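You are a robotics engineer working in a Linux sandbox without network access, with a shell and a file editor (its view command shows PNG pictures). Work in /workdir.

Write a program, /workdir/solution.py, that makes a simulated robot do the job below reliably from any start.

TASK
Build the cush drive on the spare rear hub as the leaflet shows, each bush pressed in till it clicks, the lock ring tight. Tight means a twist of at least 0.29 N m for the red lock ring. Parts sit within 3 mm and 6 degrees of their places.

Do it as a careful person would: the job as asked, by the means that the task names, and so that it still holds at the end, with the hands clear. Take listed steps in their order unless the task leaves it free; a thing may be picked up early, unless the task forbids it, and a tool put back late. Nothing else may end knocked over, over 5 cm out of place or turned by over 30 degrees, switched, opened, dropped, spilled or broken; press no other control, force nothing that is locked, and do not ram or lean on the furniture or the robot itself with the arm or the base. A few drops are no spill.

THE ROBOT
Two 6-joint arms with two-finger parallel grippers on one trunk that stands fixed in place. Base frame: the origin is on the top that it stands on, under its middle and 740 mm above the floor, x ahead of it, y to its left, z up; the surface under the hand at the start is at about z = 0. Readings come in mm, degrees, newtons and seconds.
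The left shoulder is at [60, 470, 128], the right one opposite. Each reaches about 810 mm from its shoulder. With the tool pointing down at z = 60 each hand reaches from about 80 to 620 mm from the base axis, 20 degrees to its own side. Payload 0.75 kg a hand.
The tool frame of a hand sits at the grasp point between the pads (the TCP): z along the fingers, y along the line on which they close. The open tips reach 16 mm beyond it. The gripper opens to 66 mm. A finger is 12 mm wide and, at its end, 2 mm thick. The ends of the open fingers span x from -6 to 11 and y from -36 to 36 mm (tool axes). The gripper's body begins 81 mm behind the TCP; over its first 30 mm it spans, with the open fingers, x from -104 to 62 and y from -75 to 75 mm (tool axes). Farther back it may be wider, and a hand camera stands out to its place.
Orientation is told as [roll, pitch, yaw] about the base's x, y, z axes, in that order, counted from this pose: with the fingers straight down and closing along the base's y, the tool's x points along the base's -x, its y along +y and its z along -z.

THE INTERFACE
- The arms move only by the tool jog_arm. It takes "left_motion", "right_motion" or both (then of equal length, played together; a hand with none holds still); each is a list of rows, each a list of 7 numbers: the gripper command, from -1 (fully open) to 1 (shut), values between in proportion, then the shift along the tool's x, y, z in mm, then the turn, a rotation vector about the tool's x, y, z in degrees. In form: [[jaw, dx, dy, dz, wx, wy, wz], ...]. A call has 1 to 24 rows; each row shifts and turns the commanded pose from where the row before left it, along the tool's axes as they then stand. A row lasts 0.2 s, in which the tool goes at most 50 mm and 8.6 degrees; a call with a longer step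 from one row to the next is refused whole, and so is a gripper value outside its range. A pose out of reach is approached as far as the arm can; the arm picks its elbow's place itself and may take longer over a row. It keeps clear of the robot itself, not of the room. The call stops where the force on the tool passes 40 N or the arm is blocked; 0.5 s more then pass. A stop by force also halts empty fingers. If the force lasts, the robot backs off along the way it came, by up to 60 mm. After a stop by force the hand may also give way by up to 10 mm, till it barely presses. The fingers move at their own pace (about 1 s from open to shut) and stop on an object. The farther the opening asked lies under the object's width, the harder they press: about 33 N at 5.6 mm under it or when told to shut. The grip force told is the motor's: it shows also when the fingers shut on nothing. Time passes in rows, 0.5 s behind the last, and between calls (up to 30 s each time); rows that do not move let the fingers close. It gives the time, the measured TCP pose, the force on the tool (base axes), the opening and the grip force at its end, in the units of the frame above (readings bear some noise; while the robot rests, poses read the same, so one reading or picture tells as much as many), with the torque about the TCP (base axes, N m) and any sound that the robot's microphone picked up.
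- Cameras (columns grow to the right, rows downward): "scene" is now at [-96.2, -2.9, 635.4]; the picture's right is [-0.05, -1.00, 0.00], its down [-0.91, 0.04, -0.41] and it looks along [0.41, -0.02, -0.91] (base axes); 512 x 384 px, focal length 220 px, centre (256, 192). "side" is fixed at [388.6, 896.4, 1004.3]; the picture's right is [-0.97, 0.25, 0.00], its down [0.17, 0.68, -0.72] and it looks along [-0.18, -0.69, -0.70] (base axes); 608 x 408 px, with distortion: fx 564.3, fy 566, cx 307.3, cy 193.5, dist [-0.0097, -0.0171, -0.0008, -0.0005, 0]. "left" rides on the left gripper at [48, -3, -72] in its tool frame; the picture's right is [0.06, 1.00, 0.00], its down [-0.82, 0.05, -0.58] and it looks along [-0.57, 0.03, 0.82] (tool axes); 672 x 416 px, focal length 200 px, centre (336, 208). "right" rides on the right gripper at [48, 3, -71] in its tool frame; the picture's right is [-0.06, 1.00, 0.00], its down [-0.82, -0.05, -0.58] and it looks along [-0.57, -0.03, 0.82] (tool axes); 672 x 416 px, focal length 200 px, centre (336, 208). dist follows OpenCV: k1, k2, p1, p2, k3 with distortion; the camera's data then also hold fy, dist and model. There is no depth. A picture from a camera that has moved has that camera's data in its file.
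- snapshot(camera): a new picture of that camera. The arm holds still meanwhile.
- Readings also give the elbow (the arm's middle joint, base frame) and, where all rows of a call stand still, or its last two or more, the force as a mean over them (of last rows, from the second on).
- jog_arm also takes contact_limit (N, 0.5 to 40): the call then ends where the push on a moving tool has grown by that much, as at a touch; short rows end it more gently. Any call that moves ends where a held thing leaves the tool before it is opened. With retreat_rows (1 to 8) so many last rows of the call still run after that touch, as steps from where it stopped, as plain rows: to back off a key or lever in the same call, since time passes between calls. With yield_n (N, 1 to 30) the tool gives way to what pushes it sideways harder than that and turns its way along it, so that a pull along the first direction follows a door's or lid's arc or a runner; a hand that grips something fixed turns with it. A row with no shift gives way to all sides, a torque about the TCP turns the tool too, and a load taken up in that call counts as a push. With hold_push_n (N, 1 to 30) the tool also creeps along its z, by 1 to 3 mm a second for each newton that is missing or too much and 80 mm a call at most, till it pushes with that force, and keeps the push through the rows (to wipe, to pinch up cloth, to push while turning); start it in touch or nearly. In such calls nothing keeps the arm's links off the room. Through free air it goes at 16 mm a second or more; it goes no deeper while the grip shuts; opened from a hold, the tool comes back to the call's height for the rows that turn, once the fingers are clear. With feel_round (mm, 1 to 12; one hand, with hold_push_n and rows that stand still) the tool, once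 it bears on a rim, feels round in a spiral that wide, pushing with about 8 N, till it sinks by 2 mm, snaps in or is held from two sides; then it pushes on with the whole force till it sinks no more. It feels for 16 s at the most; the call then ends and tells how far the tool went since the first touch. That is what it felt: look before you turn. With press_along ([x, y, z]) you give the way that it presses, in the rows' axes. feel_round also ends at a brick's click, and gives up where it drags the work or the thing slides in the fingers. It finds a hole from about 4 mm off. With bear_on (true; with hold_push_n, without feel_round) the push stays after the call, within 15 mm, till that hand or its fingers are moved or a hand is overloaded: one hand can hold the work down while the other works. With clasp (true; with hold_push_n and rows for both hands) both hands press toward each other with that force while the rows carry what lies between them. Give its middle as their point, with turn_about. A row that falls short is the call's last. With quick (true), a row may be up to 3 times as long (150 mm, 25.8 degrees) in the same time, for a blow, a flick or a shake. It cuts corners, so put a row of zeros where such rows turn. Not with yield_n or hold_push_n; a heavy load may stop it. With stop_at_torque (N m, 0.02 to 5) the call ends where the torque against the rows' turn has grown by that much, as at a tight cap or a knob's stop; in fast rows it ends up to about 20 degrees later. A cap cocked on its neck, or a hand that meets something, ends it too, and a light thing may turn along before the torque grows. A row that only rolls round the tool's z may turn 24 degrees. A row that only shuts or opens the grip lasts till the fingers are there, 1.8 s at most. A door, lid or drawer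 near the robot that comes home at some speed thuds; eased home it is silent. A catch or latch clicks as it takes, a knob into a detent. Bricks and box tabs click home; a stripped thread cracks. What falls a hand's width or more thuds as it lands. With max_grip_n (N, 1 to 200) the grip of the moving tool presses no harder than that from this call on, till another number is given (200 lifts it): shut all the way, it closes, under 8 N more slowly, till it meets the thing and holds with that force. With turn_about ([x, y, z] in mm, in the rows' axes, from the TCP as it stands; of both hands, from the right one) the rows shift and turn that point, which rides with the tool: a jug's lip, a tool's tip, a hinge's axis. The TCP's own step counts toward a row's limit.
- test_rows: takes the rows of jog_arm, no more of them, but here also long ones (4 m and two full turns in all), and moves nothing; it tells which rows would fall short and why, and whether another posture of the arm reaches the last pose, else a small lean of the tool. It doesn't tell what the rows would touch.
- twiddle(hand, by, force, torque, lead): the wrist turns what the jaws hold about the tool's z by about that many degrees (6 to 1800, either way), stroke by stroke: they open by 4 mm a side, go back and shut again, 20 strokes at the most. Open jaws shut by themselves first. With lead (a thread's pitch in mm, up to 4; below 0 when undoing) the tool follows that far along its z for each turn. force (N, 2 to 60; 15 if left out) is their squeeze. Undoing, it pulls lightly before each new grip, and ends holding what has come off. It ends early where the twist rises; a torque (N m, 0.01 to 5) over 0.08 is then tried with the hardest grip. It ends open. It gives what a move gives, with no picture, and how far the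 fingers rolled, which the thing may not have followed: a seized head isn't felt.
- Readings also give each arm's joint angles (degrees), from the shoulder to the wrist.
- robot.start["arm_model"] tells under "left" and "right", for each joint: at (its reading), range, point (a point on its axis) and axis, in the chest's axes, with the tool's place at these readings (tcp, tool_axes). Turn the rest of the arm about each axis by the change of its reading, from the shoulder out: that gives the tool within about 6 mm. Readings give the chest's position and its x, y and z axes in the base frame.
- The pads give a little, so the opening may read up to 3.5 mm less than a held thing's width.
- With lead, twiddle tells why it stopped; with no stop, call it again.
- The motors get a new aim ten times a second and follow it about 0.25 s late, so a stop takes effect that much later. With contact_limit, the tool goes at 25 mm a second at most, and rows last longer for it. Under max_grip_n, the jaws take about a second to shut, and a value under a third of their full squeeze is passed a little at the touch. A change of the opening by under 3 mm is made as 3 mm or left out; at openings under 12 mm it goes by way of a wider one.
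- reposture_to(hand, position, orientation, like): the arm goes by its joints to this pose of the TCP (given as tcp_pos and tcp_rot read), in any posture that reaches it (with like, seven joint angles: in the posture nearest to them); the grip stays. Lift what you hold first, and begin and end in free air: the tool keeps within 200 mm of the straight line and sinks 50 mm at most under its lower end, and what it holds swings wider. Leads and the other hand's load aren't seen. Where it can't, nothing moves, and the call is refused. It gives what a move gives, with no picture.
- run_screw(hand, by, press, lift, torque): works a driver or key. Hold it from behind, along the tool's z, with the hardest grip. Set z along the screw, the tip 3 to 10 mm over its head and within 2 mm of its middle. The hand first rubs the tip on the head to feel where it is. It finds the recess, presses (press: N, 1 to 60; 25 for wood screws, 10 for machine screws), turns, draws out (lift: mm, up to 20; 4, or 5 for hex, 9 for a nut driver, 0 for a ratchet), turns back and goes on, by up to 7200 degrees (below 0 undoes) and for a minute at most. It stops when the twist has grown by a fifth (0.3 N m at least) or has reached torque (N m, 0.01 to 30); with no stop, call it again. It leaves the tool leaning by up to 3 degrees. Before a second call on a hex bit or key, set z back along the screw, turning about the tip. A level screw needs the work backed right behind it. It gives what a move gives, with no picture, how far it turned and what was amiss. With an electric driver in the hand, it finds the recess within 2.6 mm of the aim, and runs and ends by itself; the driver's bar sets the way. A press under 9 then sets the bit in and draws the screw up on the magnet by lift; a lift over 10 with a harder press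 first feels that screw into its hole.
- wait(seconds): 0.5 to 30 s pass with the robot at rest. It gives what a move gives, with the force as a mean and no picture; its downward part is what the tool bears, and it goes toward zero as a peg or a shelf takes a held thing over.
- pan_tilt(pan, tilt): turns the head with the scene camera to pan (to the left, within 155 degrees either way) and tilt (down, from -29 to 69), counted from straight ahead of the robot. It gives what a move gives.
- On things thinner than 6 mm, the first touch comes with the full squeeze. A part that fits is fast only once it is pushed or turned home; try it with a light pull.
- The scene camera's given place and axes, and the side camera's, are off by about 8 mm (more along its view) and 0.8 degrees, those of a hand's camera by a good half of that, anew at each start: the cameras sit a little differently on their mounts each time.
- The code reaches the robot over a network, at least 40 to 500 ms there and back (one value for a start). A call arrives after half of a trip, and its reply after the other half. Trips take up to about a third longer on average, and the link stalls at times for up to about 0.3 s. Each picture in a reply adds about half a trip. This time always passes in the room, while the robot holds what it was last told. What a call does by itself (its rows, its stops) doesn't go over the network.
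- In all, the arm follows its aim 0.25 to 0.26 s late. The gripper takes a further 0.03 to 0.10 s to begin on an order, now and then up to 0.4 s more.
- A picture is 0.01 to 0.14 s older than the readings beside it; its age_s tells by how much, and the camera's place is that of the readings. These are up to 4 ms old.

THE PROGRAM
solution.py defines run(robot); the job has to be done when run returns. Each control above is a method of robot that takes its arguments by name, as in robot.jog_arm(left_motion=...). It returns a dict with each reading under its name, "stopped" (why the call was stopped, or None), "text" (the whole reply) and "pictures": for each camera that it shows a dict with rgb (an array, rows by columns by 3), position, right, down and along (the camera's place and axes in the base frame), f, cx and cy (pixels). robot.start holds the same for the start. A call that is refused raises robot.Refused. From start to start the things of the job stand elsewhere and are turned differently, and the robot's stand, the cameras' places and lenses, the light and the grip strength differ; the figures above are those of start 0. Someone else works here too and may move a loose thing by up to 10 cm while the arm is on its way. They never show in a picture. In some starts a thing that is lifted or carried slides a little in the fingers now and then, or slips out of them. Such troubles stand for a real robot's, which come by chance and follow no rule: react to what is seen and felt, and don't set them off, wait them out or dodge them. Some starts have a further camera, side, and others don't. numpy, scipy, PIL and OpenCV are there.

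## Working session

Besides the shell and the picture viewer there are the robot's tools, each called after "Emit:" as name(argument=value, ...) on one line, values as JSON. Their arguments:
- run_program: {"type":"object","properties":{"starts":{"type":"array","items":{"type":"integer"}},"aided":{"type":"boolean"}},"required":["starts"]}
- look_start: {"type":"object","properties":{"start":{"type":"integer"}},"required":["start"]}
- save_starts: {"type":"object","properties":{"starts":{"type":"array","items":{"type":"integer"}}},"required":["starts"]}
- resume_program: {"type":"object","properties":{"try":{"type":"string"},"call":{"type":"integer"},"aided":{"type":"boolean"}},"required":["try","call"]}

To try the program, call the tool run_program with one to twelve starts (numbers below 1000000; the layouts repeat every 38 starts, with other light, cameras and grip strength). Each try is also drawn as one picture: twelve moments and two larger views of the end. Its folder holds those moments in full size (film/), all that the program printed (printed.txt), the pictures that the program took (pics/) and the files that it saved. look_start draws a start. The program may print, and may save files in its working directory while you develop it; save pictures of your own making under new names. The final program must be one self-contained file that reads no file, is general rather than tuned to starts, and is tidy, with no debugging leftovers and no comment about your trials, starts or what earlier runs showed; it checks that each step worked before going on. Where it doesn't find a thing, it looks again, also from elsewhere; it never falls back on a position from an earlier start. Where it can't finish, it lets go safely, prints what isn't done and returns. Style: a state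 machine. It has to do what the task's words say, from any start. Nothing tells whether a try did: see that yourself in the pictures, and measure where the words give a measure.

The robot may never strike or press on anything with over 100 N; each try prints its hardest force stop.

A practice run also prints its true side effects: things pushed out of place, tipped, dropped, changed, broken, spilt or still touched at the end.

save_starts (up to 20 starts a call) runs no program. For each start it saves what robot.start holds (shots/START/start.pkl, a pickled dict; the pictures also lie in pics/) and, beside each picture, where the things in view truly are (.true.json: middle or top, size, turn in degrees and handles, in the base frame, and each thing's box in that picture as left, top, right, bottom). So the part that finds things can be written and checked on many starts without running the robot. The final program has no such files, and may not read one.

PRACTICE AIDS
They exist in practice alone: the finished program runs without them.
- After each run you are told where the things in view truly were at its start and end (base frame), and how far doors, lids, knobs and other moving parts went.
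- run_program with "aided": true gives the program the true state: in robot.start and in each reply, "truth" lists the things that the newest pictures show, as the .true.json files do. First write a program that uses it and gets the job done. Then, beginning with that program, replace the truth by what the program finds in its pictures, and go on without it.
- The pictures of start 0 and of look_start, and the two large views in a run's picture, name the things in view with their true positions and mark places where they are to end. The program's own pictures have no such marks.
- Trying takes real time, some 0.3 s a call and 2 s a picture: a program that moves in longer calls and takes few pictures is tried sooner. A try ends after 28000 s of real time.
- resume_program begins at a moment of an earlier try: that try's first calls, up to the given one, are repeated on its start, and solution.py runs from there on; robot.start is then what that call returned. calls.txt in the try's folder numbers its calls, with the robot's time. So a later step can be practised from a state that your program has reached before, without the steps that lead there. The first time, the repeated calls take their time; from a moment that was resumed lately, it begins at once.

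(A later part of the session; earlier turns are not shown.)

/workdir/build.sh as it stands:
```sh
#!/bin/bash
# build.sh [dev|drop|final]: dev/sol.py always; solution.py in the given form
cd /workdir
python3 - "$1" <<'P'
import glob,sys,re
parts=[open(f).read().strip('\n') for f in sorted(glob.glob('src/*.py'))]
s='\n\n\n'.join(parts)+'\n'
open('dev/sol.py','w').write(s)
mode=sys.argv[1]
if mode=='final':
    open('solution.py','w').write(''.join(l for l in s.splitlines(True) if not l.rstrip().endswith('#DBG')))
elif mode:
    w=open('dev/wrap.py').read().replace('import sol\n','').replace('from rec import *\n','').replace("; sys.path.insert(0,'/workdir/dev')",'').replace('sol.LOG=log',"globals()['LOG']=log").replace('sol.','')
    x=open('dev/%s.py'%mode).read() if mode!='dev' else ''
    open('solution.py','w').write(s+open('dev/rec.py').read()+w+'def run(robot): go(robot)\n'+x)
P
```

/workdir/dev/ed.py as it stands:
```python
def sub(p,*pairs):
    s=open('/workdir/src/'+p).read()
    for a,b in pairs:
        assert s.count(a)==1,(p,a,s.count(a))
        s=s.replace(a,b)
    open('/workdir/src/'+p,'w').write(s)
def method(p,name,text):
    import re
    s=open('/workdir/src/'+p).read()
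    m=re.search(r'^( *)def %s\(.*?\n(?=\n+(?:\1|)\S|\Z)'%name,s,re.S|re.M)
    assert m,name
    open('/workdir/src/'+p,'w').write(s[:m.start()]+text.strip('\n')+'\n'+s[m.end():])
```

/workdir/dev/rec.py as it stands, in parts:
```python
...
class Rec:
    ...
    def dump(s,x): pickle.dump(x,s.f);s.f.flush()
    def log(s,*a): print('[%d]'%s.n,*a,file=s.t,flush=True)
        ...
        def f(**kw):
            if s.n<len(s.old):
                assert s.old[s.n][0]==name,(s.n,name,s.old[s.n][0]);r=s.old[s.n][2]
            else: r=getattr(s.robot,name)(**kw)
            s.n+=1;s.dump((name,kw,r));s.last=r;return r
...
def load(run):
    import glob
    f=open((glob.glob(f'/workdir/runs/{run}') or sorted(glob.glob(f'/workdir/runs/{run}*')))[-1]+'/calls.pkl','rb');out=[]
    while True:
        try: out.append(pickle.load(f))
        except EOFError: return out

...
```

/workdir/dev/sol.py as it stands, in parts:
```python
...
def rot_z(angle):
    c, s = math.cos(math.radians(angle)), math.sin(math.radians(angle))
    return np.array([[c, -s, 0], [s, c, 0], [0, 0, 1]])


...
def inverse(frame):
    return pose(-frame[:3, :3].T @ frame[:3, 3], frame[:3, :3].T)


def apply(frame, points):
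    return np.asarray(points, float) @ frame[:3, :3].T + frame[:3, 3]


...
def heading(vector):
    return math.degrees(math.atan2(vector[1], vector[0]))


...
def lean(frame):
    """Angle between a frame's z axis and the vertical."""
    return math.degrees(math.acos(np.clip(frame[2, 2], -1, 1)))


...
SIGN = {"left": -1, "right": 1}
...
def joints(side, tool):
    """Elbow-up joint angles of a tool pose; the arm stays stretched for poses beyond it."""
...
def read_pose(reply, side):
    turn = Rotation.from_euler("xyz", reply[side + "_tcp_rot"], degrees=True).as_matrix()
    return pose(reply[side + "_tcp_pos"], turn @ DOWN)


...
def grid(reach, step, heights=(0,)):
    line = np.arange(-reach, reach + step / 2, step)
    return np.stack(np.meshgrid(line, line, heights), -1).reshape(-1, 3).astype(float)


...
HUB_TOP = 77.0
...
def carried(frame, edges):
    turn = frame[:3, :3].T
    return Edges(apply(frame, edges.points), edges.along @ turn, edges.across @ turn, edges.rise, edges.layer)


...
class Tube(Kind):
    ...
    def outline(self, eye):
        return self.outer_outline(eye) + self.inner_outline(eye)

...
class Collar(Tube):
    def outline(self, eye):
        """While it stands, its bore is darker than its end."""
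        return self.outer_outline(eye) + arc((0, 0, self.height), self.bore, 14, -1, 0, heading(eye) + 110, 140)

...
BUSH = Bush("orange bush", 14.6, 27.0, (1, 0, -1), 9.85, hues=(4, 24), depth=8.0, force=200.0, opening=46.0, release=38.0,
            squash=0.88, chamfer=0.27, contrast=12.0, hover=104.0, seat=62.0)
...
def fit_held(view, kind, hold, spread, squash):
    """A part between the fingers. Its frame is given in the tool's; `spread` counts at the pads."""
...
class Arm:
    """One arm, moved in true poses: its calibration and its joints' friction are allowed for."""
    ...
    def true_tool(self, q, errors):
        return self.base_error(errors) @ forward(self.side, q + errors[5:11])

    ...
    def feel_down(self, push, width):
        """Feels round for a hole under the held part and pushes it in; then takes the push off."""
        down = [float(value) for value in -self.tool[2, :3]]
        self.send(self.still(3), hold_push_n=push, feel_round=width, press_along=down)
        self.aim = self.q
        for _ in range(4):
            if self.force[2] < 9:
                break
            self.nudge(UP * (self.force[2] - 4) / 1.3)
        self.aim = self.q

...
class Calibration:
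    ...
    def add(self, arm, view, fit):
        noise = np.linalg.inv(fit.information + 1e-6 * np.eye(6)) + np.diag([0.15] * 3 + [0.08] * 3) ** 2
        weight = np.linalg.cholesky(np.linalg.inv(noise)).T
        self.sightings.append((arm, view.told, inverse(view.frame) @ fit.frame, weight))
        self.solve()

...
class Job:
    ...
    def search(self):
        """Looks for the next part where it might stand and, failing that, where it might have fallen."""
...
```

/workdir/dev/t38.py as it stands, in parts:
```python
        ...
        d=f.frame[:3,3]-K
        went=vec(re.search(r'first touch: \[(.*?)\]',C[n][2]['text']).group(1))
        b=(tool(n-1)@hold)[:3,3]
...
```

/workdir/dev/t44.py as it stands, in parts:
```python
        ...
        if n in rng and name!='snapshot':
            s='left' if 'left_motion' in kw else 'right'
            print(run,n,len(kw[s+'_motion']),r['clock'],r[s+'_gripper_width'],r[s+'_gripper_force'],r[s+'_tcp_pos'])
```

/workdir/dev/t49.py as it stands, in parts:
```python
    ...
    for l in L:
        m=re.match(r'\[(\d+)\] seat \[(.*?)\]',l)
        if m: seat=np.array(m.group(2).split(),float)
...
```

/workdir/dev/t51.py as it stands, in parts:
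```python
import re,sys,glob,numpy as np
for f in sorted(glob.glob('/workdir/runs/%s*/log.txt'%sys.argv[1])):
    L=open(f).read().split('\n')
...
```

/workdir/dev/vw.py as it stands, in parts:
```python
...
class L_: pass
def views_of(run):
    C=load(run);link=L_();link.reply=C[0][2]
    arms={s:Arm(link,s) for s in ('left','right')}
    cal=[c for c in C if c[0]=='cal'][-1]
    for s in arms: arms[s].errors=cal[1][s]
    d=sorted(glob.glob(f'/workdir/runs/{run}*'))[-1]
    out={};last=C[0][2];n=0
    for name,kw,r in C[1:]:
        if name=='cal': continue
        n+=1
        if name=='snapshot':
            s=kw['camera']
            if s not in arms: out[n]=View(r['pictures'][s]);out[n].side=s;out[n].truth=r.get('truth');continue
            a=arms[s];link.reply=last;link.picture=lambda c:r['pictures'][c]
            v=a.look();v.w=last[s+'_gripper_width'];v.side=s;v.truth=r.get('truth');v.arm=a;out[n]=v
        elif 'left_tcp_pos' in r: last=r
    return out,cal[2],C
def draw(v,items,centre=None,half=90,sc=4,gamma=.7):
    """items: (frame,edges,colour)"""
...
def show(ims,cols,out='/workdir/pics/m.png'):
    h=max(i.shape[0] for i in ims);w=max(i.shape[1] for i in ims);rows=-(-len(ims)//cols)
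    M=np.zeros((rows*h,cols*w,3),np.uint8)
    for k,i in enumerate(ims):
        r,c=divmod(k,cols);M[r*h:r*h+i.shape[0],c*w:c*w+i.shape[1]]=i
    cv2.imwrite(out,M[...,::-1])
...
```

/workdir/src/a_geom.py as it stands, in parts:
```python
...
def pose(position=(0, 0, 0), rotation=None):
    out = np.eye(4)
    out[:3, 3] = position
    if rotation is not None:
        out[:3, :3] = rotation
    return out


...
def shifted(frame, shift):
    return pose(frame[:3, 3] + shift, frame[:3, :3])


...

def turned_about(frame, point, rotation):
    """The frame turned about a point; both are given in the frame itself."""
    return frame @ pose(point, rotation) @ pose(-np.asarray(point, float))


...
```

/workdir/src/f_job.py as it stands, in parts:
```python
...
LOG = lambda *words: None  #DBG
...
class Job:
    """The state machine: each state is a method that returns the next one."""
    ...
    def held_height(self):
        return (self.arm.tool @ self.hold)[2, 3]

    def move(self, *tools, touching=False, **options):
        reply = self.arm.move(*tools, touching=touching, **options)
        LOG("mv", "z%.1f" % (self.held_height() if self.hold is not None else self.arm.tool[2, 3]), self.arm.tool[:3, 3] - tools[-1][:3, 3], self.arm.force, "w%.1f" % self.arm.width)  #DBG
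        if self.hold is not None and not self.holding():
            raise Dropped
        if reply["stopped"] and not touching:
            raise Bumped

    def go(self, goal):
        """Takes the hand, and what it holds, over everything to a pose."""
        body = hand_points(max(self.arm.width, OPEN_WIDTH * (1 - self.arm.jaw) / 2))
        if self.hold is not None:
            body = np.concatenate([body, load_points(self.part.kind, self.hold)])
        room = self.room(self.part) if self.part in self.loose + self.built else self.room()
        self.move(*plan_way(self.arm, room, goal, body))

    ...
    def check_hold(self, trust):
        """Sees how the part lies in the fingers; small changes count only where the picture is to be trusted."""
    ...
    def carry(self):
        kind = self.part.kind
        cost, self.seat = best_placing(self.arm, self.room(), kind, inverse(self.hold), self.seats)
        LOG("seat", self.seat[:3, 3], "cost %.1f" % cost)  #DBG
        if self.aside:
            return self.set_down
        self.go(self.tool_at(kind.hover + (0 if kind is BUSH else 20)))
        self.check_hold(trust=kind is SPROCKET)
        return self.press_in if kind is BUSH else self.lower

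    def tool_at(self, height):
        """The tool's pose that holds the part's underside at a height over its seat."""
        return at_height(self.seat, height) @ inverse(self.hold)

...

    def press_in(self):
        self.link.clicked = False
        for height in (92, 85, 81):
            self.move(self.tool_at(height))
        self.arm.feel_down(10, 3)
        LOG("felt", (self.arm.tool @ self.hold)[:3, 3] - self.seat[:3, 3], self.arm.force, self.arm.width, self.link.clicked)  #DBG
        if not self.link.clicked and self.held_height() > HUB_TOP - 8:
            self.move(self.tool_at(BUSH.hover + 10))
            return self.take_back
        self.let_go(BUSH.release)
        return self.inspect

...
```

```bash
cd /workdir/dev && export OMP_NUM_THREADS=1 && cat > t52.py <<'E'
from vw import *
import re
def vec(t): return np.array([float(x) for x in t.replace(',',' ').split()])
R=[]
for d in sorted(glob.glob('/workdir/runs/02[6-9]*')):
    run=os.path.basename(d);C=load(run);cal=[c for c in C if c[0]=='cal'];C=[c for c in C if c[0]!='cal']
    if not cal: continue
    link=L_();link.reply=C[0][2];arms={s:Arm(link,s) for s in SIGN}
    for s in arms: arms[s].errors=cal[-1][1][s]
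    L=open(d+'/log.txt').read().split('\n')
    for i,l in enumerate(L):
        m=re.match(r'\[(\d+)\] felt \[(.*?)\]',l)
        if not m: continue
        e=int(m.group(1));n=e
        while C[n][1].get('feel_round') is None: n-=1
        if C[n][1]['feel_round']!=3: continue
        side='left' if 'left_motion' in C[n][1] else 'right';a=arms[side]
        tool=lambda i:a.true_tool(joints(side,read_pose(C[i][2],side)),a.errors)
        seat=vec([re.search(r'seat \[(.*?)\]',x).group(1) for x in L[:i] if '] seat [' in x][-1])
        p=apply(inverse(tool(e)),seat+vec(m.group(2)))
        ax=rot_z(heading(tool(n)[:,0]))
        went=vec(re.search(r'first touch: \[(.*?)\]',C[n][2]['text']).group(1))
        b=(apply(tool(n-1),p)-seat)@ax;f=(apply(tool(n),p)-seat)@ax;t=f-went@ax
        tb=[vec(re.search(r'\[.*?\].*?\[(.*?)\]',x).group(1)) if 'TRUE' in x else None for x in L[i-8:i]];tb=[x for x in tb if x is not None]
        ta=[vec(re.search(r'\[.*?\].*?\[(.*?)\]',x).group(1)) for x in L[i:i+8] if 'TRUE' in x]
        bias=(tb[-1]-ta[0])@ax if tb and ta and f[2]<4 else np.full(3,np.nan)
        R.append((run,n,side,b,t,f,bias,p))
import pickle;pickle.dump(R,open('t52.pkl','wb'))
E
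python3 t52.py; cat > t53.py <<'E'
import pickle,numpy as np
np.set_printoptions(suppress=True,precision=2,linewidth=200)
R=pickle.load(open('t52.pkl','rb'))
for side in('left','right'):
    r=[x for x in R if x[2]==side];b,t,f,bias,p=[np.array([x[k] for x in r]) for k in(3,4,5,6,7)]
    ok=f[:,2]<4;direct=t[:,2]<6
    print(side,len(r),'ok',ok.sum(),'direct',direct.sum())
    print(' final',f[ok].mean(0),f[ok].std(0),' direct touch',t[direct].mean(0),t[direct].std(0),'start',b[direct].mean(0),b[direct].std(0))
    print(' rim touch',t[~direct].mean(0),t[~direct].std(0),' failed',t[~ok].mean(0),t[~ok].std(0))
    print(' bias',np.nanmean(bias,0),np.nanstd(bias,0),np.isfinite(bias[:,0]).sum(),'hold',p.mean(0),p.std(0))
    print(' went ok',(f-t)[ok&~direct].mean(0),(f-t)[ok&~direct].std(0))
for x in R:
    if x[5][2]>4: print(x[0],x[1],x[2][0],x[4],x[5]-x[4],x[7])
E
python3 t53.py
```

```text
left 119 ok 91 direct 55
 final [ 0.3  -0.05 -0.27] [1.41 0.53 1.18]  direct touch [-0.21  0.1   0.37] [0.94 0.87 0.69] start [ 0.26  0.02 17.99] [0.5  0.62 1.4 ]
 rim touch [ 0.04 -0.27 14.64] [1.34 1.3  1.19]  failed [-0.31 -0.27 14.32] [1.43 1.01 1.48]
 bias [-0.28 -0.08 -0.06] [1.22 0.63 1.45] 49 hold [ 1.16  0.07 33.82] [2.15 0.28 1.47]
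 went ok [  0.49   0.11 -14.52] [1.78 1.28 1.92]
right 52 ok 41 direct 24
 final [-0.38 -0.1  -0.13] [1.01 0.48 1.21]  direct touch [-0.47  0.34  0.55] [0.89 0.56 0.81] start [ 0.14  0.02 18.55] [0.46 0.62 0.98]
 rim touch [-0.53  0.41 14.8 ] [1.14 1.09 1.63]  failed [-1.09  1.15 15.32] [1.48 1.28 1.32]
 bias [ 0.05  0.05 -0.21] [0.53 0.66 0.8 ] 23 hold [ 2.11  0.07 33.88] [2.81 0.26 1.86]
 went ok [ -0.29  -0.18 -14.38] [1.23 0.54 2.82]
027_start0 79 l [-0.36 -0.75 15.55] [  1.86   1.2  -11.5 ] [ 2.5   0.05 33.65]
027_start0 195 l [ 0.38 -0.5  15.37] [ 4.2   0.09 -6.5 ] [ 1.89 -0.   28.44]
027_start0 204 l [ 1.52 -1.42 11.18] [ 3.61 -0.03 -3.9 ] [ 1.88 -0.01 28.44]
027_start0 213 l [ 1.04 -0.4  10.36] [ 3.93 -0.   -5.5 ] [ 1.89 -0.01 28.44]
027_start3 81 l [ 0.18  0.02 14.64] [  0.31   0.7  -10.2 ] [ 1.99 -0.07 35.36]
027_start3 235 l [ 1.34  0.05 15.13] [ 6.58  0.56 -6.4 ] [-1.26  0.16 31.63]
027_start3 244 l [ 0.89 -0.87 15.31] [ 6.92  1.13 -7.5 ] [-1.27  0.16 31.63]
027_start3 253 l [ 1.6  -0.54 13.27] [ 5.57  0.61 -5.5 ] [-1.27  0.16 31.63]
027_start3 262 l [ 1.12 -0.97 12.4 ] [ 2.44 -3.21 -0.4 ] [-1.27  0.16 31.64]
027_start5 115 l [-1.02  0.85 15.05] [ 5.42 -1.01 -6.8 ] [ 0.88  0.2  33.  ]
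027_start5 124 l [-1.29 -0.98 12.04] [ 6.16  2.51 -5.1 ] [ 0.88  0.19 33.  ]
027_start5 134 l [-1.65  0.66 11.01] [ 6.7   0.06 -5.3 ] [ 0.88  0.19 33.  ]
027_start7 213 l [ 1.52  0.52 15.96] [-6.56 -0.97 -5.5 ] [-5.84 -0.31 35.09]
027_start7 222 l [-0.57 -0.72 14.25] [-8.54  1.97 -7.8 ] [-5.84 -0.32 35.09]
028_start10 172 l [-0.72  0.02 14.36] [-4.5   0.17 -6.4 ] [-5.66 -0.35 34.91]
028_start11 170 l [ 0.85  3.44 14.95] [ 0.57  0.94 -2.  ] [ 2.74  0.31 34.39]
028_start11 235 r [ 0.98 -0.32 12.37] [ 1.24  1.26 -5.6 ] [ 2.69  0.11 32.15]
028_start13 106 l [-0.45  0.29 14.64] [ 4.3  -2.51 -5.6 ] [ 2.52 -0.1  34.68]
028_start13 200 l [-0.59  0.1  14.48] [ 5.44 -0.08 -5.9 ] [ 1.9  -0.01 32.84]
028_start14 135 l [-2.53 -0.61 15.24] [ 5.67  1.86 -6.4 ] [ 1.42 -0.46 33.88]
028_start15 161 r [ 0.81  2.08 15.3 ] [-4.91 -2.29 -4.9 ] [ 0.07 -0.2  31.91]
028_start4 93 l [-2.66 -1.41 14.83] [ 5.6   1.31 -7.7 ] [ 2.03  0.07 34.19]
028_start4 131 l [-3.74 -0.45 14.71] [-0.81 -0.26 -2.5 ] [ 1.86  0.07 34.25]
028_start4 288 r [-1.9  -0.07 13.35] [-3.26 -1.01 -7.6 ] [10.17  0.19 34.91]
028_start8 172 l [ 2.37 -1.58 14.53] [ 1.75  1.71 -0.5 ] [ 1.28  0.06 32.44]
029_start16 79 l [-1.32 -0.59 15.44] [ 4.13  0.69 -8.2 ] [ 1.27  0.11 35.22]
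029_start16 109 l [-1.11 -0.17 15.2 ] [-3.05  1.29 -5.3 ] [ 1.05  0.22 34.63]
029_start17 212 r [ 0.05  0.42 17.37] [ 3.07 -0.67 -2.8 ] [ 3.22  0.47 33.46]
029_start17 246 r [ 0.38  0.06 15.24] [ 2.91 -0.89 -7.2 ] [ 1.12  0.33 34.09]
029_start19 79 l [-0.98  0.18 15.48] [-1.25  0.14 -6.3 ] [ 0.79  0.02 33.99]
029_start20 222 r [-2.11  3.93 16.01] [ 0.03  0.51 -2.2 ] [ 0.9   0.02 33.67]
029_start20 256 r [-2.5   0.74 15.79] [-1.09  0.92 -3.9 ] [ 2.74  0.01 34.96]
029_start20 287 r [-1.27  2.16 15.38] [-0.23 -0.45 -3.4 ] [ 1.96 -0.07 36.03]
029_start20 318 r [-4.11  2.33 15.48] [ 0.95  2.76 -3.  ] [ 2.7   0.04 35.68]
029_start20 348 r [-1.2   1.39 15.7 ] [ 6.26 -1.78 -7.2 ] [ 3.25 -0.01 35.26]
029_start21 202 r [-1.11 -0.09 16.56] [ 3.32 -0.21 -8.9 ] [-2.75 -0.03 36.51]
029_start22 157 l [-0.14  0.18 14.79] [ 5.28  0.29 -5.7 ] [ 1.68  0.12 33.8 ]
029_start26 116 l [-1.19  0.38 15.33] [ 6.78 -0.48 -7.7 ] [ 2.28  0.08 34.45]
029_start27 202 l [-1.29 -2.21 15.43] [ 1.95  0.27 -2.5 ] [-0.12  0.46 30.9 ]
```

```bash
cd /workdir/dev && python3 - <<'E'
from ed import *
sub('f_job.py',
("        return self.press_in if kind is BUSH else self.lower","        return self.find_pocket if kind is BUSH else self.lower"),
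('''    def press_in(self):
        self.link.clicked = False
        for height in (92, 85, 81):
            self.move(self.tool_at(height))
        self.arm.feel_down(10, 3)
''','''    def find_pocket(self):
        """Dips the bush gently till it passes the pocket's rim; each miss tells where the pocket is not."""
        self.link.clicked = False
        offsets = grid(4, 0.4)
        odds = bell(offsets @ self.arm.tool[:3, :2] / (1.2, 0.7))
        for _ in range(8):
            aim = max(offsets, key=lambda offset: odds @ bell((offsets - offset) / 0.8))
            for height in (92, 85, 81):
                self.move(shifted(self.tool_at(height), aim))
            self.move(shifted(self.tool_at(HUB_TOP - 5), aim), touching=True, step=5)
            LOG("dip", aim[:2], (self.arm.tool @ self.hold)[:3, 3] - self.seat[:3, 3], self.arm.force, self.arm.width)  #DBG
            if self.held_height() < HUB_TOP - 3:
                break
            odds *= 1 - 0.9 * bell((self.seat[:3, 3] + offsets - apply(self.arm.tool, self.hold[:3, 3])) / 0.7)
            self.move(self.tool_at(BUSH.hover))
            self.check_hold(trust=False)
        return self.press_in

    def press_in(self):
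        self.arm.feel_down(10, 3)
'''))
sub('a_geom.py',('''def turned_about(frame, point, rotation):
    """The frame turned about a point; both are given in the frame itself."""
    return frame @ pose(point, rotation) @ pose(-np.asarray(point, float))
''','''def bell(offsets):
    """A Gaussian of the level part of some offsets."""
    return np.exp(-0.5 * (offsets[:, :2] ** 2).sum(axis=1))
'''))
E
cat > peck.py <<'E'
_fp=Job.find_pocket
def find_pocket(self):
    if len(self.built)<4:
        self.link.clicked=False
        for height in (92, 85, 81): self.move(self.tool_at(height))
        return self.press_in
    for k in range(5):
        _fp(self);LOG('dip ROUND END')
        self.move(self.tool_at(BUSH.hover));self.check_hold(trust=False)
Job.find_pocket=find_pocket
def run(robot): go(robot,('029_start20',218))
E
../build.sh peck
```

```text
(no output)
```

Emit:
resume_program(try="029_start20", call=218, aided=true)

```text
start 20: the program ran to its end; ended at 494 s after 214 calls; force stops 0; side effects: cd bush3 is still touched; picture: runs/031_start20/film.png
truly, at the start (base frame, mm): blue inner spacer middle [44.0, 224.0, 6.0], turned -7.0 degrees; five-pin drive flange middle [374.0, 326.0, 24.0], turned -154.0 degrees; quick-change sprocket middle [374.0, -154.0, 23.0], turned -91.0 degrees; black axle collar middle [152.0, -223.0, 10.0], turned -160.0 degrees; orange cush bush middle [256.0, 222.0, 14.0], turned -14.0 degrees; orange cush bush middle [390.0, 185.0, 14.0], turned -126.0 degrees; orange cush bush middle [167.0, 33.0, 14.0], turned 72.0 degrees; orange cush bush middle [435.0, 70.0, 14.0], turned 40.0 degrees; orange cush bush middle [186.0, 241.0, 14.0], turned -147.0 degrees; red lock ring middle [111.0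, -97.0, 7.0], turned -130.0 degrees; awning hub grease tin middle [502.0, -443.0, 34.0], turned -94.0 degrees; steel drip pan middle [447.0, -434.0, 10.0], turned -94.0 degrees; awning contact spray can middle [622.0, -447.0, 107.0], turned -94.0 degrees; steel drip pan middle [515.0, 523.0, 10.0], turned -94.0 degrees; awning chain lube can middle [690.0, 511.0, 107.0], turned -94.0 degrees
truly, at the end (base frame, mm): blue inner spacer middle [44.0, 224.0, 6.0], turned -7.0 degrees; five-pin drive flange middle [374.0, 326.0, 24.0], turned -154.0 degrees; quick-change sprocket middle [374.0, -154.0, 23.0], turned -91.0 degrees; black axle collar middle [152.0, -223.0, 10.0], turned -160.0 degrees; orange cush bush middle [304.0, 101.0, 76.0], turned -76.0 degrees; orange cush bush middle [248.0, 34.0, 76.0], turned -62.0 degrees; orange cush bush middle [296.0, 12.0, 116.0], turned -9.0 degrees; orange cush bush middle [333.0, 55.0, 76.0], turned -92.0 degrees; orange cush bush middle [251.0, 88.0, 76.0], turned -141.0 degrees; red lock ring middle [111.0, -97.0, 7.0], turned -130.0 degrees; black sprocket rest middle [374.0, -154.0, 10.0], turned -101.0 degrees; cush drive leaflet middle [631.0, 39.0, 133.0], turned -98.0 degrees; steel drip pan middle [515.0, 523.0, 10.0], turned -94.0 degrees; awning chain lube can middle [690.0, 511.0, 107.0], turned -94.0 degrees
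```

```bash
cd /workdir && ./lg 031_start20 | sed -n '/find_pocket 4/,$p' | grep -E "dip|SLID|>>|TRUE|Error" | cut -c1-170
```

```text
[222] dip [-0. -0.] [2.93 -0.93 15.93] [3. 5. 18.4] 26.9
[224] TRUE-belief [0.76 5.93 0.56] tilt 2 vs 0.6
[228] dip [-0. -0.] [-1.36 1.01 15.64] [2.7 7.8 16.6] 26.9
[230] TRUE-belief [1.17 5.62 0.99] tilt 1 vs 0.5
[234] dip [-0. -0.] [-0.08 0.75 15.78] [-0.1 0.1 11.6] 26.9
[236] TRUE-belief [0.73 5.49 0.91] tilt 0 vs 0.3
[240] dip [-0. -0.8] [1.08 -0.79 15.06] [0.8 7. 17.2] 26.9
[242] TRUE-belief [1.42 5.19 1.05] tilt 2 vs 0.3
[246] dip [-0. -0.4] [0.08 -0.3 14.81] [2.5 8.8 16.1] 26.9
[248] TRUE-belief [0.92 5.83 0.78] tilt 0 vs 0.5
[252] dip [-0. -1.2] [1. -1.15 14.69] [2.3 3.3 13.8] 26.9
[254] TRUE-belief [1.4 5.61 1.05] tilt 0 vs 0.8
[258] dip [-0.4 -0.8] [-0.27 -0.53 14.79] [5.9 12.9 4.1] 26.9
[260] TRUE-belief [0.71 5.78 1.01] tilt 1 vs 0.4
[264] dip [-0. 1.6] [-0.38 1.4 15.34] [6.6 12.7 5.2] 26.9
[266] TRUE-belief [0.85 5.14 0.78] tilt 0 vs 0.4
[266] dip ROUND END
[268] TRUE-belief [2.4 5.9 0.99] tilt 1 vs 0.1
[272] dip [-0. -0.] [2.53 2.09 15.2] [-7.2 -15.7 1.8] 26.9
[274] TRUE-belief [2.21 5.99 1.66] tilt 1 vs 0.3
[278] dip [-0. -0.] [1.39 0.78 15.13] [5.6 10.6 2.7] 26.9
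[280] TRUE-belief [2.39 5.83 2.18] tilt 2 vs 0.5
[284] dip [-0. -0.] [-0.16 -0.08 14.8] [6.2 14.3 2.9] 26.9
[286] TRUE-belief [2.68 5.65 0.63] tilt 1 vs 0.4
[290] dip [-0. -0.8] [-0.21 -0.99 14.45] [2.2 4.9 15.7] 26.9
[292] TRUE-belief [1.95 6.34 1.4] tilt 1 vs 0.6
[296] dip [-0.4 1.2] [-1.8 1.39 14.44] [1.8 5.2 17.] 26.9
[298] TRUE-belief [2.7 5.68 2.] tilt 0 vs 0.1
[302] dip [-0. 0.8] [0.63 0.75 14.45] [6.3 13.3 5.] 26.9
[304] TRUE-belief [1.62 5.64 1.15] tilt 0 vs 0.4
[308] dip [-0.4 1.2] [0.09 1.71 14.73] [7.2 12.8 3.9] 26.9
[310] TRUE-belief [2.46 5.76 1.63] tilt 1 vs 0.6
[314] dip [0.4 -1.2] [-0.46 -1.1 7.55] [-0.2 3.8 2.9] 26.9
[314] dip ROUND END
[316] TRUE-belief [2.39 6.38 2.4] tilt 0 vs 0.1
[320] dip [-0. -0.] [0.16 1.16 14.21] [2. 6.7 17.1] 26.9
[322] TRUE-belief [2.88 4.95 2.59] tilt 0 vs 0.3
[326] dip [-0. -0.4] [-1.16 -0.47 13.83] [-2.1 -3.2 8.1] 26.9
[328] TRUE-belief [3.01 5.94 1.6] tilt 0 vs 0.1
[332] dip [0.4 -0.4] [0.37 -0.04 14.38] [1. 4.6 16.] 26.9
[334] TRUE-belief [2.27 5.34 1.67] tilt 0 vs 0.2
[338] dip [0.4 -1.2] [0.34 -0.83 14.52] [6.5 14.6 6.3] 26.9
[340] TRUE-belief [2.02 6.1 1.96] tilt 1 vs 0.8
[344] dip [-0.4 0.8] [-1.45 1.25 14.7] [7.5 13. 3.5] 26.9
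[346] TRUE-belief [2.37 5.83 1.35] tilt 0 vs 0.4
[350] dip [0.4 -1.6] [-0.92 -0.7 13.85] [5. 14. 3.4] 26.9
[352] TRUE-belief [2.47 5.3 1.78] tilt 0 vs 0.2
[356] dip [0.4 -1.6] [-0.86 -1.17 12.63] [5.8 15.7 1.3] 26.9
[358] TRUE-belief [2.28 5.82 1.65] tilt 0 vs 0.3
[362] dip [-0. 1.2] [-0.02 1.2 14.09] [-0.7 -0.4 12.] 26.9
[364] TRUE-belief [2.82 5.84 2.46] tilt 1 vs 0.9
[364] dip ROUND END
[366] TRUE-belief [2.31 5.34 3.63] tilt 1 vs 0.7
[370] dip [-0. -0.] [1.6 0.53 15.45] [5.1 12.2 0.9] 26.9
[372] TRUE-belief [2.49 5.52 2.82] tilt 1 vs 0.6
[376] dip [-0. -0.] [-0.22 0.1 14.04] [1.6 5.7 16.6] 26.9
[378] TRUE-belief [2.67 5.19 2.08] tilt 0 vs 0.3
[382] dip [-0. -0.8] [-0.1 -0.21 14.14] [2.5 7.3 16.3] 26.9
[384] TRUE-belief [1.97 5.14 2.16] tilt 0 vs 0.5
[388] dip [-0.4 1.2] [-0.08 0.6 14.58] [7.1 14.5 3.] 26.9
[390] TRUE-belief [2.41 5.98 1.36] tilt 0 vs 0.5
[394] dip [0.4 -1.2] [1.54 -1.51 14.01] [0.8 4.1 19.5] 26.9
[396] TRUE-belief [2.55 5.91 3.6] tilt 1 vs 0.5
[396] SLID
[400] dip [-0. -1.2] [-0.54 0.11 15.15] [2.2 5.5 16.6] 26.9
[402] TRUE-belief [1.23 5.89 1.03] tilt 0 vs 0.4
[406] dip [-0. -1.6] [-0.17 -1.77 11.58] [5.9 16. 2.] 26.9
[406] dip ROUND END
[408] TRUE-belief [1.13 5.62 0.55] tilt 0 vs 0.4
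[412] dip [-0. -0.] [-1.57 -1.17 15.06] [1.6 6.1 18.6] 26.9
[414] TRUE-belief [1.14 5.48 1.41] tilt 1 vs 0.6
[418] dip [-0. -0.] [-0.62 0.54 15.27] [6.5 13.7 3.9] 26.9
[420] TRUE-belief [0.38 5.94 1.34] tilt 1 vs 0.5
[424] dip [0.4 -0.4] [1.63 -0.2 15.1] [6.7 13.9 3.6] 26.9
[426] TRUE-belief [0.19 5.62 0.9] tilt 0 vs 0.2
[430] dip [-0. -0.4] [0.37 -0.81 8.52] [1.9 2.7 4.1] 26.9
[430] dip ROUND END
[432] TRUE-belief [0.41 5.14 2.26] tilt 1 vs 0.5
```

```bash
cd /workdir/dev && export OMP_NUM_THREADS=1 && cat > t54.py <<'E'
from vw import *
import re
def vec(t): return np.array([float(x) for x in t.replace(',',' ').split()])
for d in sorted(glob.glob('/workdir/runs/02[7-9]*')):
    run=os.path.basename(d);C=load(run);cal=[c for c in C if c[0]=='cal'];C=[c for c in C if c[0]!='cal']
    if not cal: continue
    hub=cal[-1][2]
    L=open(d+'/log.txt').read().split('\n');o=[];seen=set()
    for i,l in enumerate(L):
        m=re.match(r'\[(\d+)\] felt \[(.*?)\]',l)
        if not m: continue
        e=int(m.group(1));n=e
        while C[n][1].get('feel_round') is None: n-=1
        if C[n][1]['feel_round']!=3: continue
        side='left' if 'left_motion' in C[n][1] else 'right'
        seat=vec([re.search(r'seat \[(.*?)\]',x).group(1) for x in L[:i] if '] seat [' in x][-1])
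        if tuple(seat) in seen: continue
        seen.add(tuple(seat))
        w=[C[k][2][side+'_gripper_width'] for k in (n-3,n-1)]
        T=read_pose(C[n-1][2],side)
        tr=[t for t in (C[n-4][2].get('truth') or []) if 'bush' in t['name'] and t['centre'][2]>90]
        o.append('%s%s p%4.0f y%4.0f%s'%('*' if w[1]-w[0]>1 else ' ',side[0],heading(seat-hub[:3,3]),heading(T[:,0]),' b%4.0f'%tr[0]['turn'] if tr and 'turn' in tr[0] else ''))
    print(run[9:].ljust(3),'|'.join(o))
print(tr or [t for t in load('028_start4')[0][2]['truth'] if 'bush' in t['name']][0])
E
python3 t54.py
```

```text
0    l p 144 y 128|*l p  72 y  85| r p-144 y-130| l p  -0 y  14
1    l p 138 y 122|*l p  66 y  79| l p-150 y 178|*l p -78 y -80|*l p  -6 y  -8
3    l p 138 y 138|*l p  66 y  80| l p-150 y-151|*r p -78 y -91|*l p  -6 y  -6
5    l p 144 y 127| l p  72 y  85|*r p-144 y-129| r p -72 y -87|*r p   0 y -16
7    l p 141 y 123|*l p  69 y  81| l p-147 y-165| r p -75 y -75|*l p  -3 y  -6
9   *l p 138 y 127| l p  66 y  85| l p-150 y-161| r p -78 y -77|*r p  -6 y -35
10   l p 145 y 128| l p  73 y  86|*l p-143 y 154| l p   1 y  -1|*r p -71 y-119
11   l p 144 y 125|*l p  72 y  84|*l p-144 y-147| r p -72 y -91|*r p  -0 y  -3
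12  *l p 142 y 126| l p  70 y  69| r p-146 y-132|*l p  -2 y  13|*r p -74 y -90
13   l p 147 y 133| l p  75 y  91| l p-141 y-155| l p   3 y  19|*r p -69 y -67
14   l p  74 y  75| r p-142 y-129|*l p 146 y 132| r p -70 y -88|*r p   2 y -15
15   l p 146 y 146| l p  74 y  89| l p-142 y-157|*r p -70 y -86|*l p   2 y  16
2   *l p 143 y 129| l p  71 y  87| l p-145 y-160| l p  -1 y  -0|*r p -73 y -89
4    l p  77 y  92| l p 149 y 135| r p-139 y-125| r p -67 y-113|*r p   5 y -11
6    l p 144 y 133| l p  72 y  76| r p-144 y-130|*r p -72 y -88|*l p   0 y  20
8    l p 141 y 122| l p  69 y  67| l p-147 y-164| l p  -3 y   9|*l p -75 y -92
16  *l p 137 y 139| l p  65 y  82| l p-151 y-150|*l p  -7 y  10|*l p -79 y -77
17  *l p 149 y 153| l p  77 y  96|*r p-139 y-138|*r p -67 y -80|*r p   5 y  -9
18   l p 142 y 108|*l p  70 y  96|*r p-146 y-132|*r p -74 y-105|*r p  -2 y -18
19   l p 140 y 120| l p  68 y  78|*r p-148 y-130|*l p  -4 y  -9|*r p -76 y -89
20   l p 139 y 121| l p  67 y  78| l p-149 y-167|*l p  -5 y   7|*r p -77 y -78
21   l p  75 y  73| l p 147 y 131|*l p-141 y-142| l p   3 y   1|*r p -69 y -68
22   l p 142 y 129|*l p  70 y  87| l p-146 y-159| r p -74 y -84|*r p  -2 y   4
23  *l p 143 y 127| l p  71 y  85|*l p-145 y-147| l p  -1 y  12|*r p -73 y -70
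24   l p 140 y 143|*l p  68 y  86| l p-148 y-145|*r p -76 y -91|*r p  -4 y  -5
25  *l p 143 y 128| l p  71 y  86| l p-145 y-160| l p  -1 y  14|*r p -73 y -88
26   l p  79 y  98| l p 151 y 154| l p   7 y  26| l p-137 y-148|*l p -65 y -47
27   l p 149 y 149|*r p-139 y-124| l p  77 y  92|*l p   5 y  20|*r p -67 y -97
{'name': 'orange cush bush', 'centre': [212.0, 243.0, 14.0], 'size': [30.0, 30.0, 27.0], 'yaw': -78.0, 'tilt': 0, 'foot_top_z': [0.0, 27.0]}
```

```bash
cd /workdir/dev && cat > peck.py <<'E'
def find_pocket(self):
    self.link.clicked=False
    if len(self.built)<4:
        for height in (92, 85, 81): self.move(self.tool_at(height))
        return self.press_in
    arm=self.arm
    for push,width in ((2,3),(4,3),(1,3),(2,5),(4,5),(1,5))*3:
        for height in (92, 85, 81): self.move(self.tool_at(height))
        b=(arm.tool@self.hold)[:3,3]-self.seat[:3,3];t=self.link.reply['clock']
        arm.feel_down(push,width)
        LOG('dip',push,width,b,(arm.tool@self.hold)[:3,3]-self.seat[:3,3],arm.force,arm.width,'%.1f s'%(self.link.reply['clock']-t))
        if self.link.clicked: break
        self.move(self.tool_at(BUSH.hover+8));self.move(self.tool_at(BUSH.hover));self.check_hold(trust=False)
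Job.find_pocket=find_pocket
def run(robot): go(robot,('029_start20',218))
E
../build.sh peck
```

```text
(no output)
```

Emit:
resume_program(try="029_start20", call=218, aided=true)

```text
start 20: the program ran to its end; ended at 689 s after 130 calls; force stops 0; side effects: cd bush3 is still touched; picture: runs/032_start20/film.png
truly, at the start (base frame, mm): blue inner spacer middle [44.0, 224.0, 6.0], turned -7.0 degrees; five-pin drive flange middle [374.0, 326.0, 24.0], turned -154.0 degrees; quick-change sprocket middle [374.0, -154.0, 23.0], turned -91.0 degrees; black axle collar middle [152.0, -223.0, 10.0], turned -160.0 degrees; orange cush bush middle [256.0, 222.0, 14.0], turned -14.0 degrees; orange cush bush middle [390.0, 185.0, 14.0], turned -126.0 degrees; orange cush bush middle [167.0, 33.0, 14.0], turned 72.0 degrees; orange cush bush middle [435.0, 70.0, 14.0], turned 40.0 degrees; orange cush bush middle [186.0, 241.0, 14.0], turned -147.0 degrees; red lock ring middle [111.0, -97.0, 7.0], turned -130.0 degrees; awning hub grease tin middle [502.0, -443.0, 34.0], turned -94.0 degrees; steel drip pan middle [447.0, -434.0, 10.0], turned -94.0 degrees; awning contact spray can middle [622.0, -447.0, 107.0], turned -94.0 degrees; steel drip pan middle [515.0, 523.0, 10.0], turned -94.0 degrees; awning chain lube can middle [690.0, 511.0, 107.0], turned -94.0 degrees
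truly, at the end (base frame, mm): blue inner spacer middle [44.0, 224.0, 6.0], turned -7.0 degrees; five-pin drive flange middle [374.0, 326.0, 24.0], turned -154.0 degrees; quick-change sprocket middle [374.0, -154.0, 23.0], turned -91.0 degrees; black axle collar middle [152.0, -223.0, 10.0], turned -160.0 degrees; orange cush bush middle [304.0, 101.0, 76.0], turned -76.0 degrees; orange cush bush middle [248.0, 34.0, 76.0], turned -62.0 degrees; orange cush bush middle [300.0, 19.0, 109.0], turned -7.0 degrees; orange cush bush middle [333.0, 55.0, 76.0], turned -92.0 degrees; orange cush bush middle [251.0, 88.0, 76.0], turned -141.0 degrees; red lock ring middle [111.0, -97.0, 7.0], turned -130.0 degrees; black sprocket rest middle [374.0, -154.0, 10.0], turned -101.0 degrees; cush drive leaflet middle [631.0, 39.0, 133.0], turned -98.0 degrees; steel drip pan middle [515.0, 523.0, 10.0], turned -94.0 degrees; awning chain lube can middle [690.0, 511.0, 107.0], turned -94.0 degrees
```

```bash
cd /workdir && ./lg 032_start20 | sed -n '/find_pocket 4/,$p' | grep -E "dip|SLID|>>|Error" | cut -c1-170
```

```text
[222] >> the right: [2.2, 0.4, 0.3]
[222] dip 2 3 [1.94 -1.15 16.14] [3.84 -1.2 16.69] [-5.2 -8.1 -1.1] 26.9 16.9 s
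[229] >> the right: [-0.3, 0.7, -5.6] | stopped in row 3 (right hand): sank
[229] dip 4 3 [-0.08 0.41 16.94] [-0.85 0.46 10.43] [-3.8 -9.5 -3.5] 26.9 9.9 s
[236] >> the right: [-0.1, -0.1, -6.0] | stopped in row 3 (right hand): sank
[236] dip 1 3 [0.15 -0.97 16.01] [-0.33 -1.05 1.52] [-0.4 0.3 2.] 26.9 9.3 s
[243] >> the right: [1.7, -0.6, -10.3] | stopped in row 3 (right hand): sank
[243] dip 2 5 [-2.24 0.86 19.09] [-0.27 -0.75 8.49] [-0.4 -2.4 -1.1] 26.9 12.0 s
[246] SLID
[250] >> the right: [-0.9, -8.4, -7.0] | stopped in row 3 (right hand): sank
[250] dip 4 5 [0.26 0.35 19.26] [0.67 -4.96 8.35] [-0.3 1.3 2.8] 26.9 16.8 s
[253] SLID
[257] >> the right: [1.5, -2.8, -11.3] | stopped in row 3 (right hand): sank
[257] dip 1 5 [-1.38 -0.32 18.11] [-0.31 -2.17 4.45] [-0.7 -2.4 0.5] 26.9 18.7 s
[264] >> the right: [7.6, -6.4, 0.3]
[265] dip 2 3 [0.82 0.14 19.78] [8.72 -4.8 19.98] [-6.9 -15.8 -3.9] 26.9 16.1 s
[272] >> the right: [-1.1, -1.6, -14.5] | stopped in row 3 (right hand): sank
[272] dip 4 3 [0.31 0.47 18.66] [-1.27 -1.54 0.51] [-2.3 -6.3 1.2] 26.9 6.3 s
[279] >> the right: [-0.1, 2.6, -14.2] | stopped in row 3 (right hand): sank
[279] dip 1 3 [-0.36 -0.89 17.68] [-1.18 -1.21 1.14] [-7.1 -14.6 -3.8] 26.9 21.2 s
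[286] >> the right: [0.8, 2.0, -0.4]
[286] dip 2 5 [-0.64 0.81 18.14] [0.03 4.39 14.93] [-9.4 -17.8 -3.1] 26.9 17.8 s
[293] >> the right: [-2.5, -6.4, -7.7] | stopped in row 3 (right hand): sank
[293] dip 4 5 [1.39 3.12 20.39] [-0.77 -0.98 7.05] [0.8 0.2 5.2] 26.9 15.9 s
[296] SLID
[300] >> the right: [1.0, -3.4, -15.2]
[300] dip 1 5 [-0. 2.35 19.68] [-0.04 -0.38 1.7] [2.5 1.8 3.8] 26.9 19.6 s
[307] >> the right: [1.3, -4.2, -2.4] | stopped in row 3 (right hand): sank
[307] dip 2 3 [-0.46 2.23 19.59] [0.33 -1.59 14.47] [1.8 4. 1.] 26.9 15.1 s
[314] >> the right: [-0.4, -4.2, -2.1]
[315] dip 4 3 [1.05 3.78 18.49] [-0.34 -2.42 13.93] [-2.1 -3.4 -1.9] 26.9 18.5 s
[318] SLID
[322] >> the right: [1.6, -5.6, 3.8]
[322] dip 1 3 [2.49 6.18 18.23] [4.63 1.91 21.01] [-0.4 1.3 2.9] 26.9 18.3 s
[325] SLID
[329] >> the right: [-2.3, -4.0, -2.4]
[329] dip 2 5 [3.4 2.23 17.13] [1.38 -1.87 13.97] [4.2 18.6 7.8] 26.9 17.6 s
[332] SLID
[336] >> the right: [12.9, -4.0, 1.9]
[337] dip 4 5 [3.92 7.79 18.93] [16.38 4. 20.22] [-6.4 -16.9 -3.7] 26.9 16.5 s
[340] SLID
[344] >> the right: [10.0, -7.1, 3.0]
[345] dip 1 5 [1.41 4.69 15.97] [10.94 -3.53 18.98] [-3.9 -8.8 -3.5] 26.9 16.7 s
[348] SLID
```

```bash
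cd /workdir/dev && export OMP_NUM_THREADS=1 && ../lg 029_start20 | sed -n '170,191p' | cut -c1-150; cat > t55.py <<'E'
from vw import *
V,hub,C=views_of('030_start20');ims=[]
for n in (212,218,230):
    v=V[n];ax=rot_z(heading(v.tool[:,0]))
    hold=inverse(v.tool)@pose(apply(v.tool,[1,0,33.7]),ax)
    f=fit_held(v,BUSH,hold,BUSH.held_spread,.88);g=fit_held(v,BUSH,hold,[5,1,5,.7,6,1e-3],.88)
    print(n,v.w,f.frame[:3,3],f.share,lean(v.tool@f.frame),g.frame[:3,3],g.share,lean(v.tool@g.frame))
    F=v.tool@f.frame;E=carried(np.diag([1,.88,1,1.]),BUSH.outline(apply(inverse(F),v.eye)))
    ims.append(draw(v,[(F,E,(0,255,0))],apply(F,[0,0,18]),50,5))
show(ims,3)
E
python3 t55.py
```

```text
[190] plan orange bush [164.57 30.47 0.] cost 8.7 ('right', 0)
[193] mv z249.5 [-0.41 2.27 -0.49] [0.6 1.1 2.6] w66.0
[193] == locate 4 t=273
[197] mv z77.0 [-0.89 1.7 -1.04] [0.1 2.4 3.1] w66.0
[198] found [165.78 30.11 0.97] [1.21 -0.35 0.97] share 0.84 82
[198] map spr(369,-157) rin(109,-99) bus(166,30) spa(46,222) fla(373,325) col(151,-223)
[198] == grasp 4 t=282
[200] mv z54.5 [-0.93 0.99 0.52] [1.1 2.9 3.2] w45.9
[203] mv z54.1 [0.62 1.05 0.1] [0.5 2.4 3.3] w45.9
[206] mv z54.5 [0.55 0.17 0.54] [0.3 1.8 3.2] w45.9
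[207] again [0.03 0.11 -0.22] share 0.86 84
[209] mv z34.4 [0.63 -0.25 -1.33] [-1. -5.6 1.5] w45.9
[210] grip w 23.1 [0.63 0.65 -1.55] [-2.1 -6.3 1.8]
[211] mv z25.3 [0.13 -0.05 -0.41] [0.2 -1.2 -4.2] w23.1
[212] held [-0.33 0.02 0.22] [-0.3 -1.61 0.] share 0.75 60
[212] free [-0.67 0.02 1.32] [-0.09 -1.22 0.04] share 0.85 68
[212] == carry 4 t=294
[212] seat [296.46 9.07 62.] cost 9.0
[217] mv z110.2 [-0.88 1.75 6.23] [6.6 14.9 3.] w23.1
[218] held [0.2 0.08 0.49] [0.24 0.61 0.] share 0.90 72
[218] free [-0.02 0.03 1.35] [0.22 1.6 -0.01] share 0.96 77
[218] == press_in 4 t=305
212 23.1 [ 0.8   0.04 33.94] 0.825 1.631651703123877 [ 0.55  0.03 34.78] 0.8375 1.2566318122938467
218 23.1 [ 1.08  0.12 34.19] 0.9375 0.7276160904003519 [ 0.88  0.08 35.01] 0.95 1.18257208724064
230 26.9 [ 1.39  0.5  33.68] 0.3793103448275862 0.991522765445224 [ 3.29  0.5  31.33] 0.4235294117647059 1.8968141026276313
```

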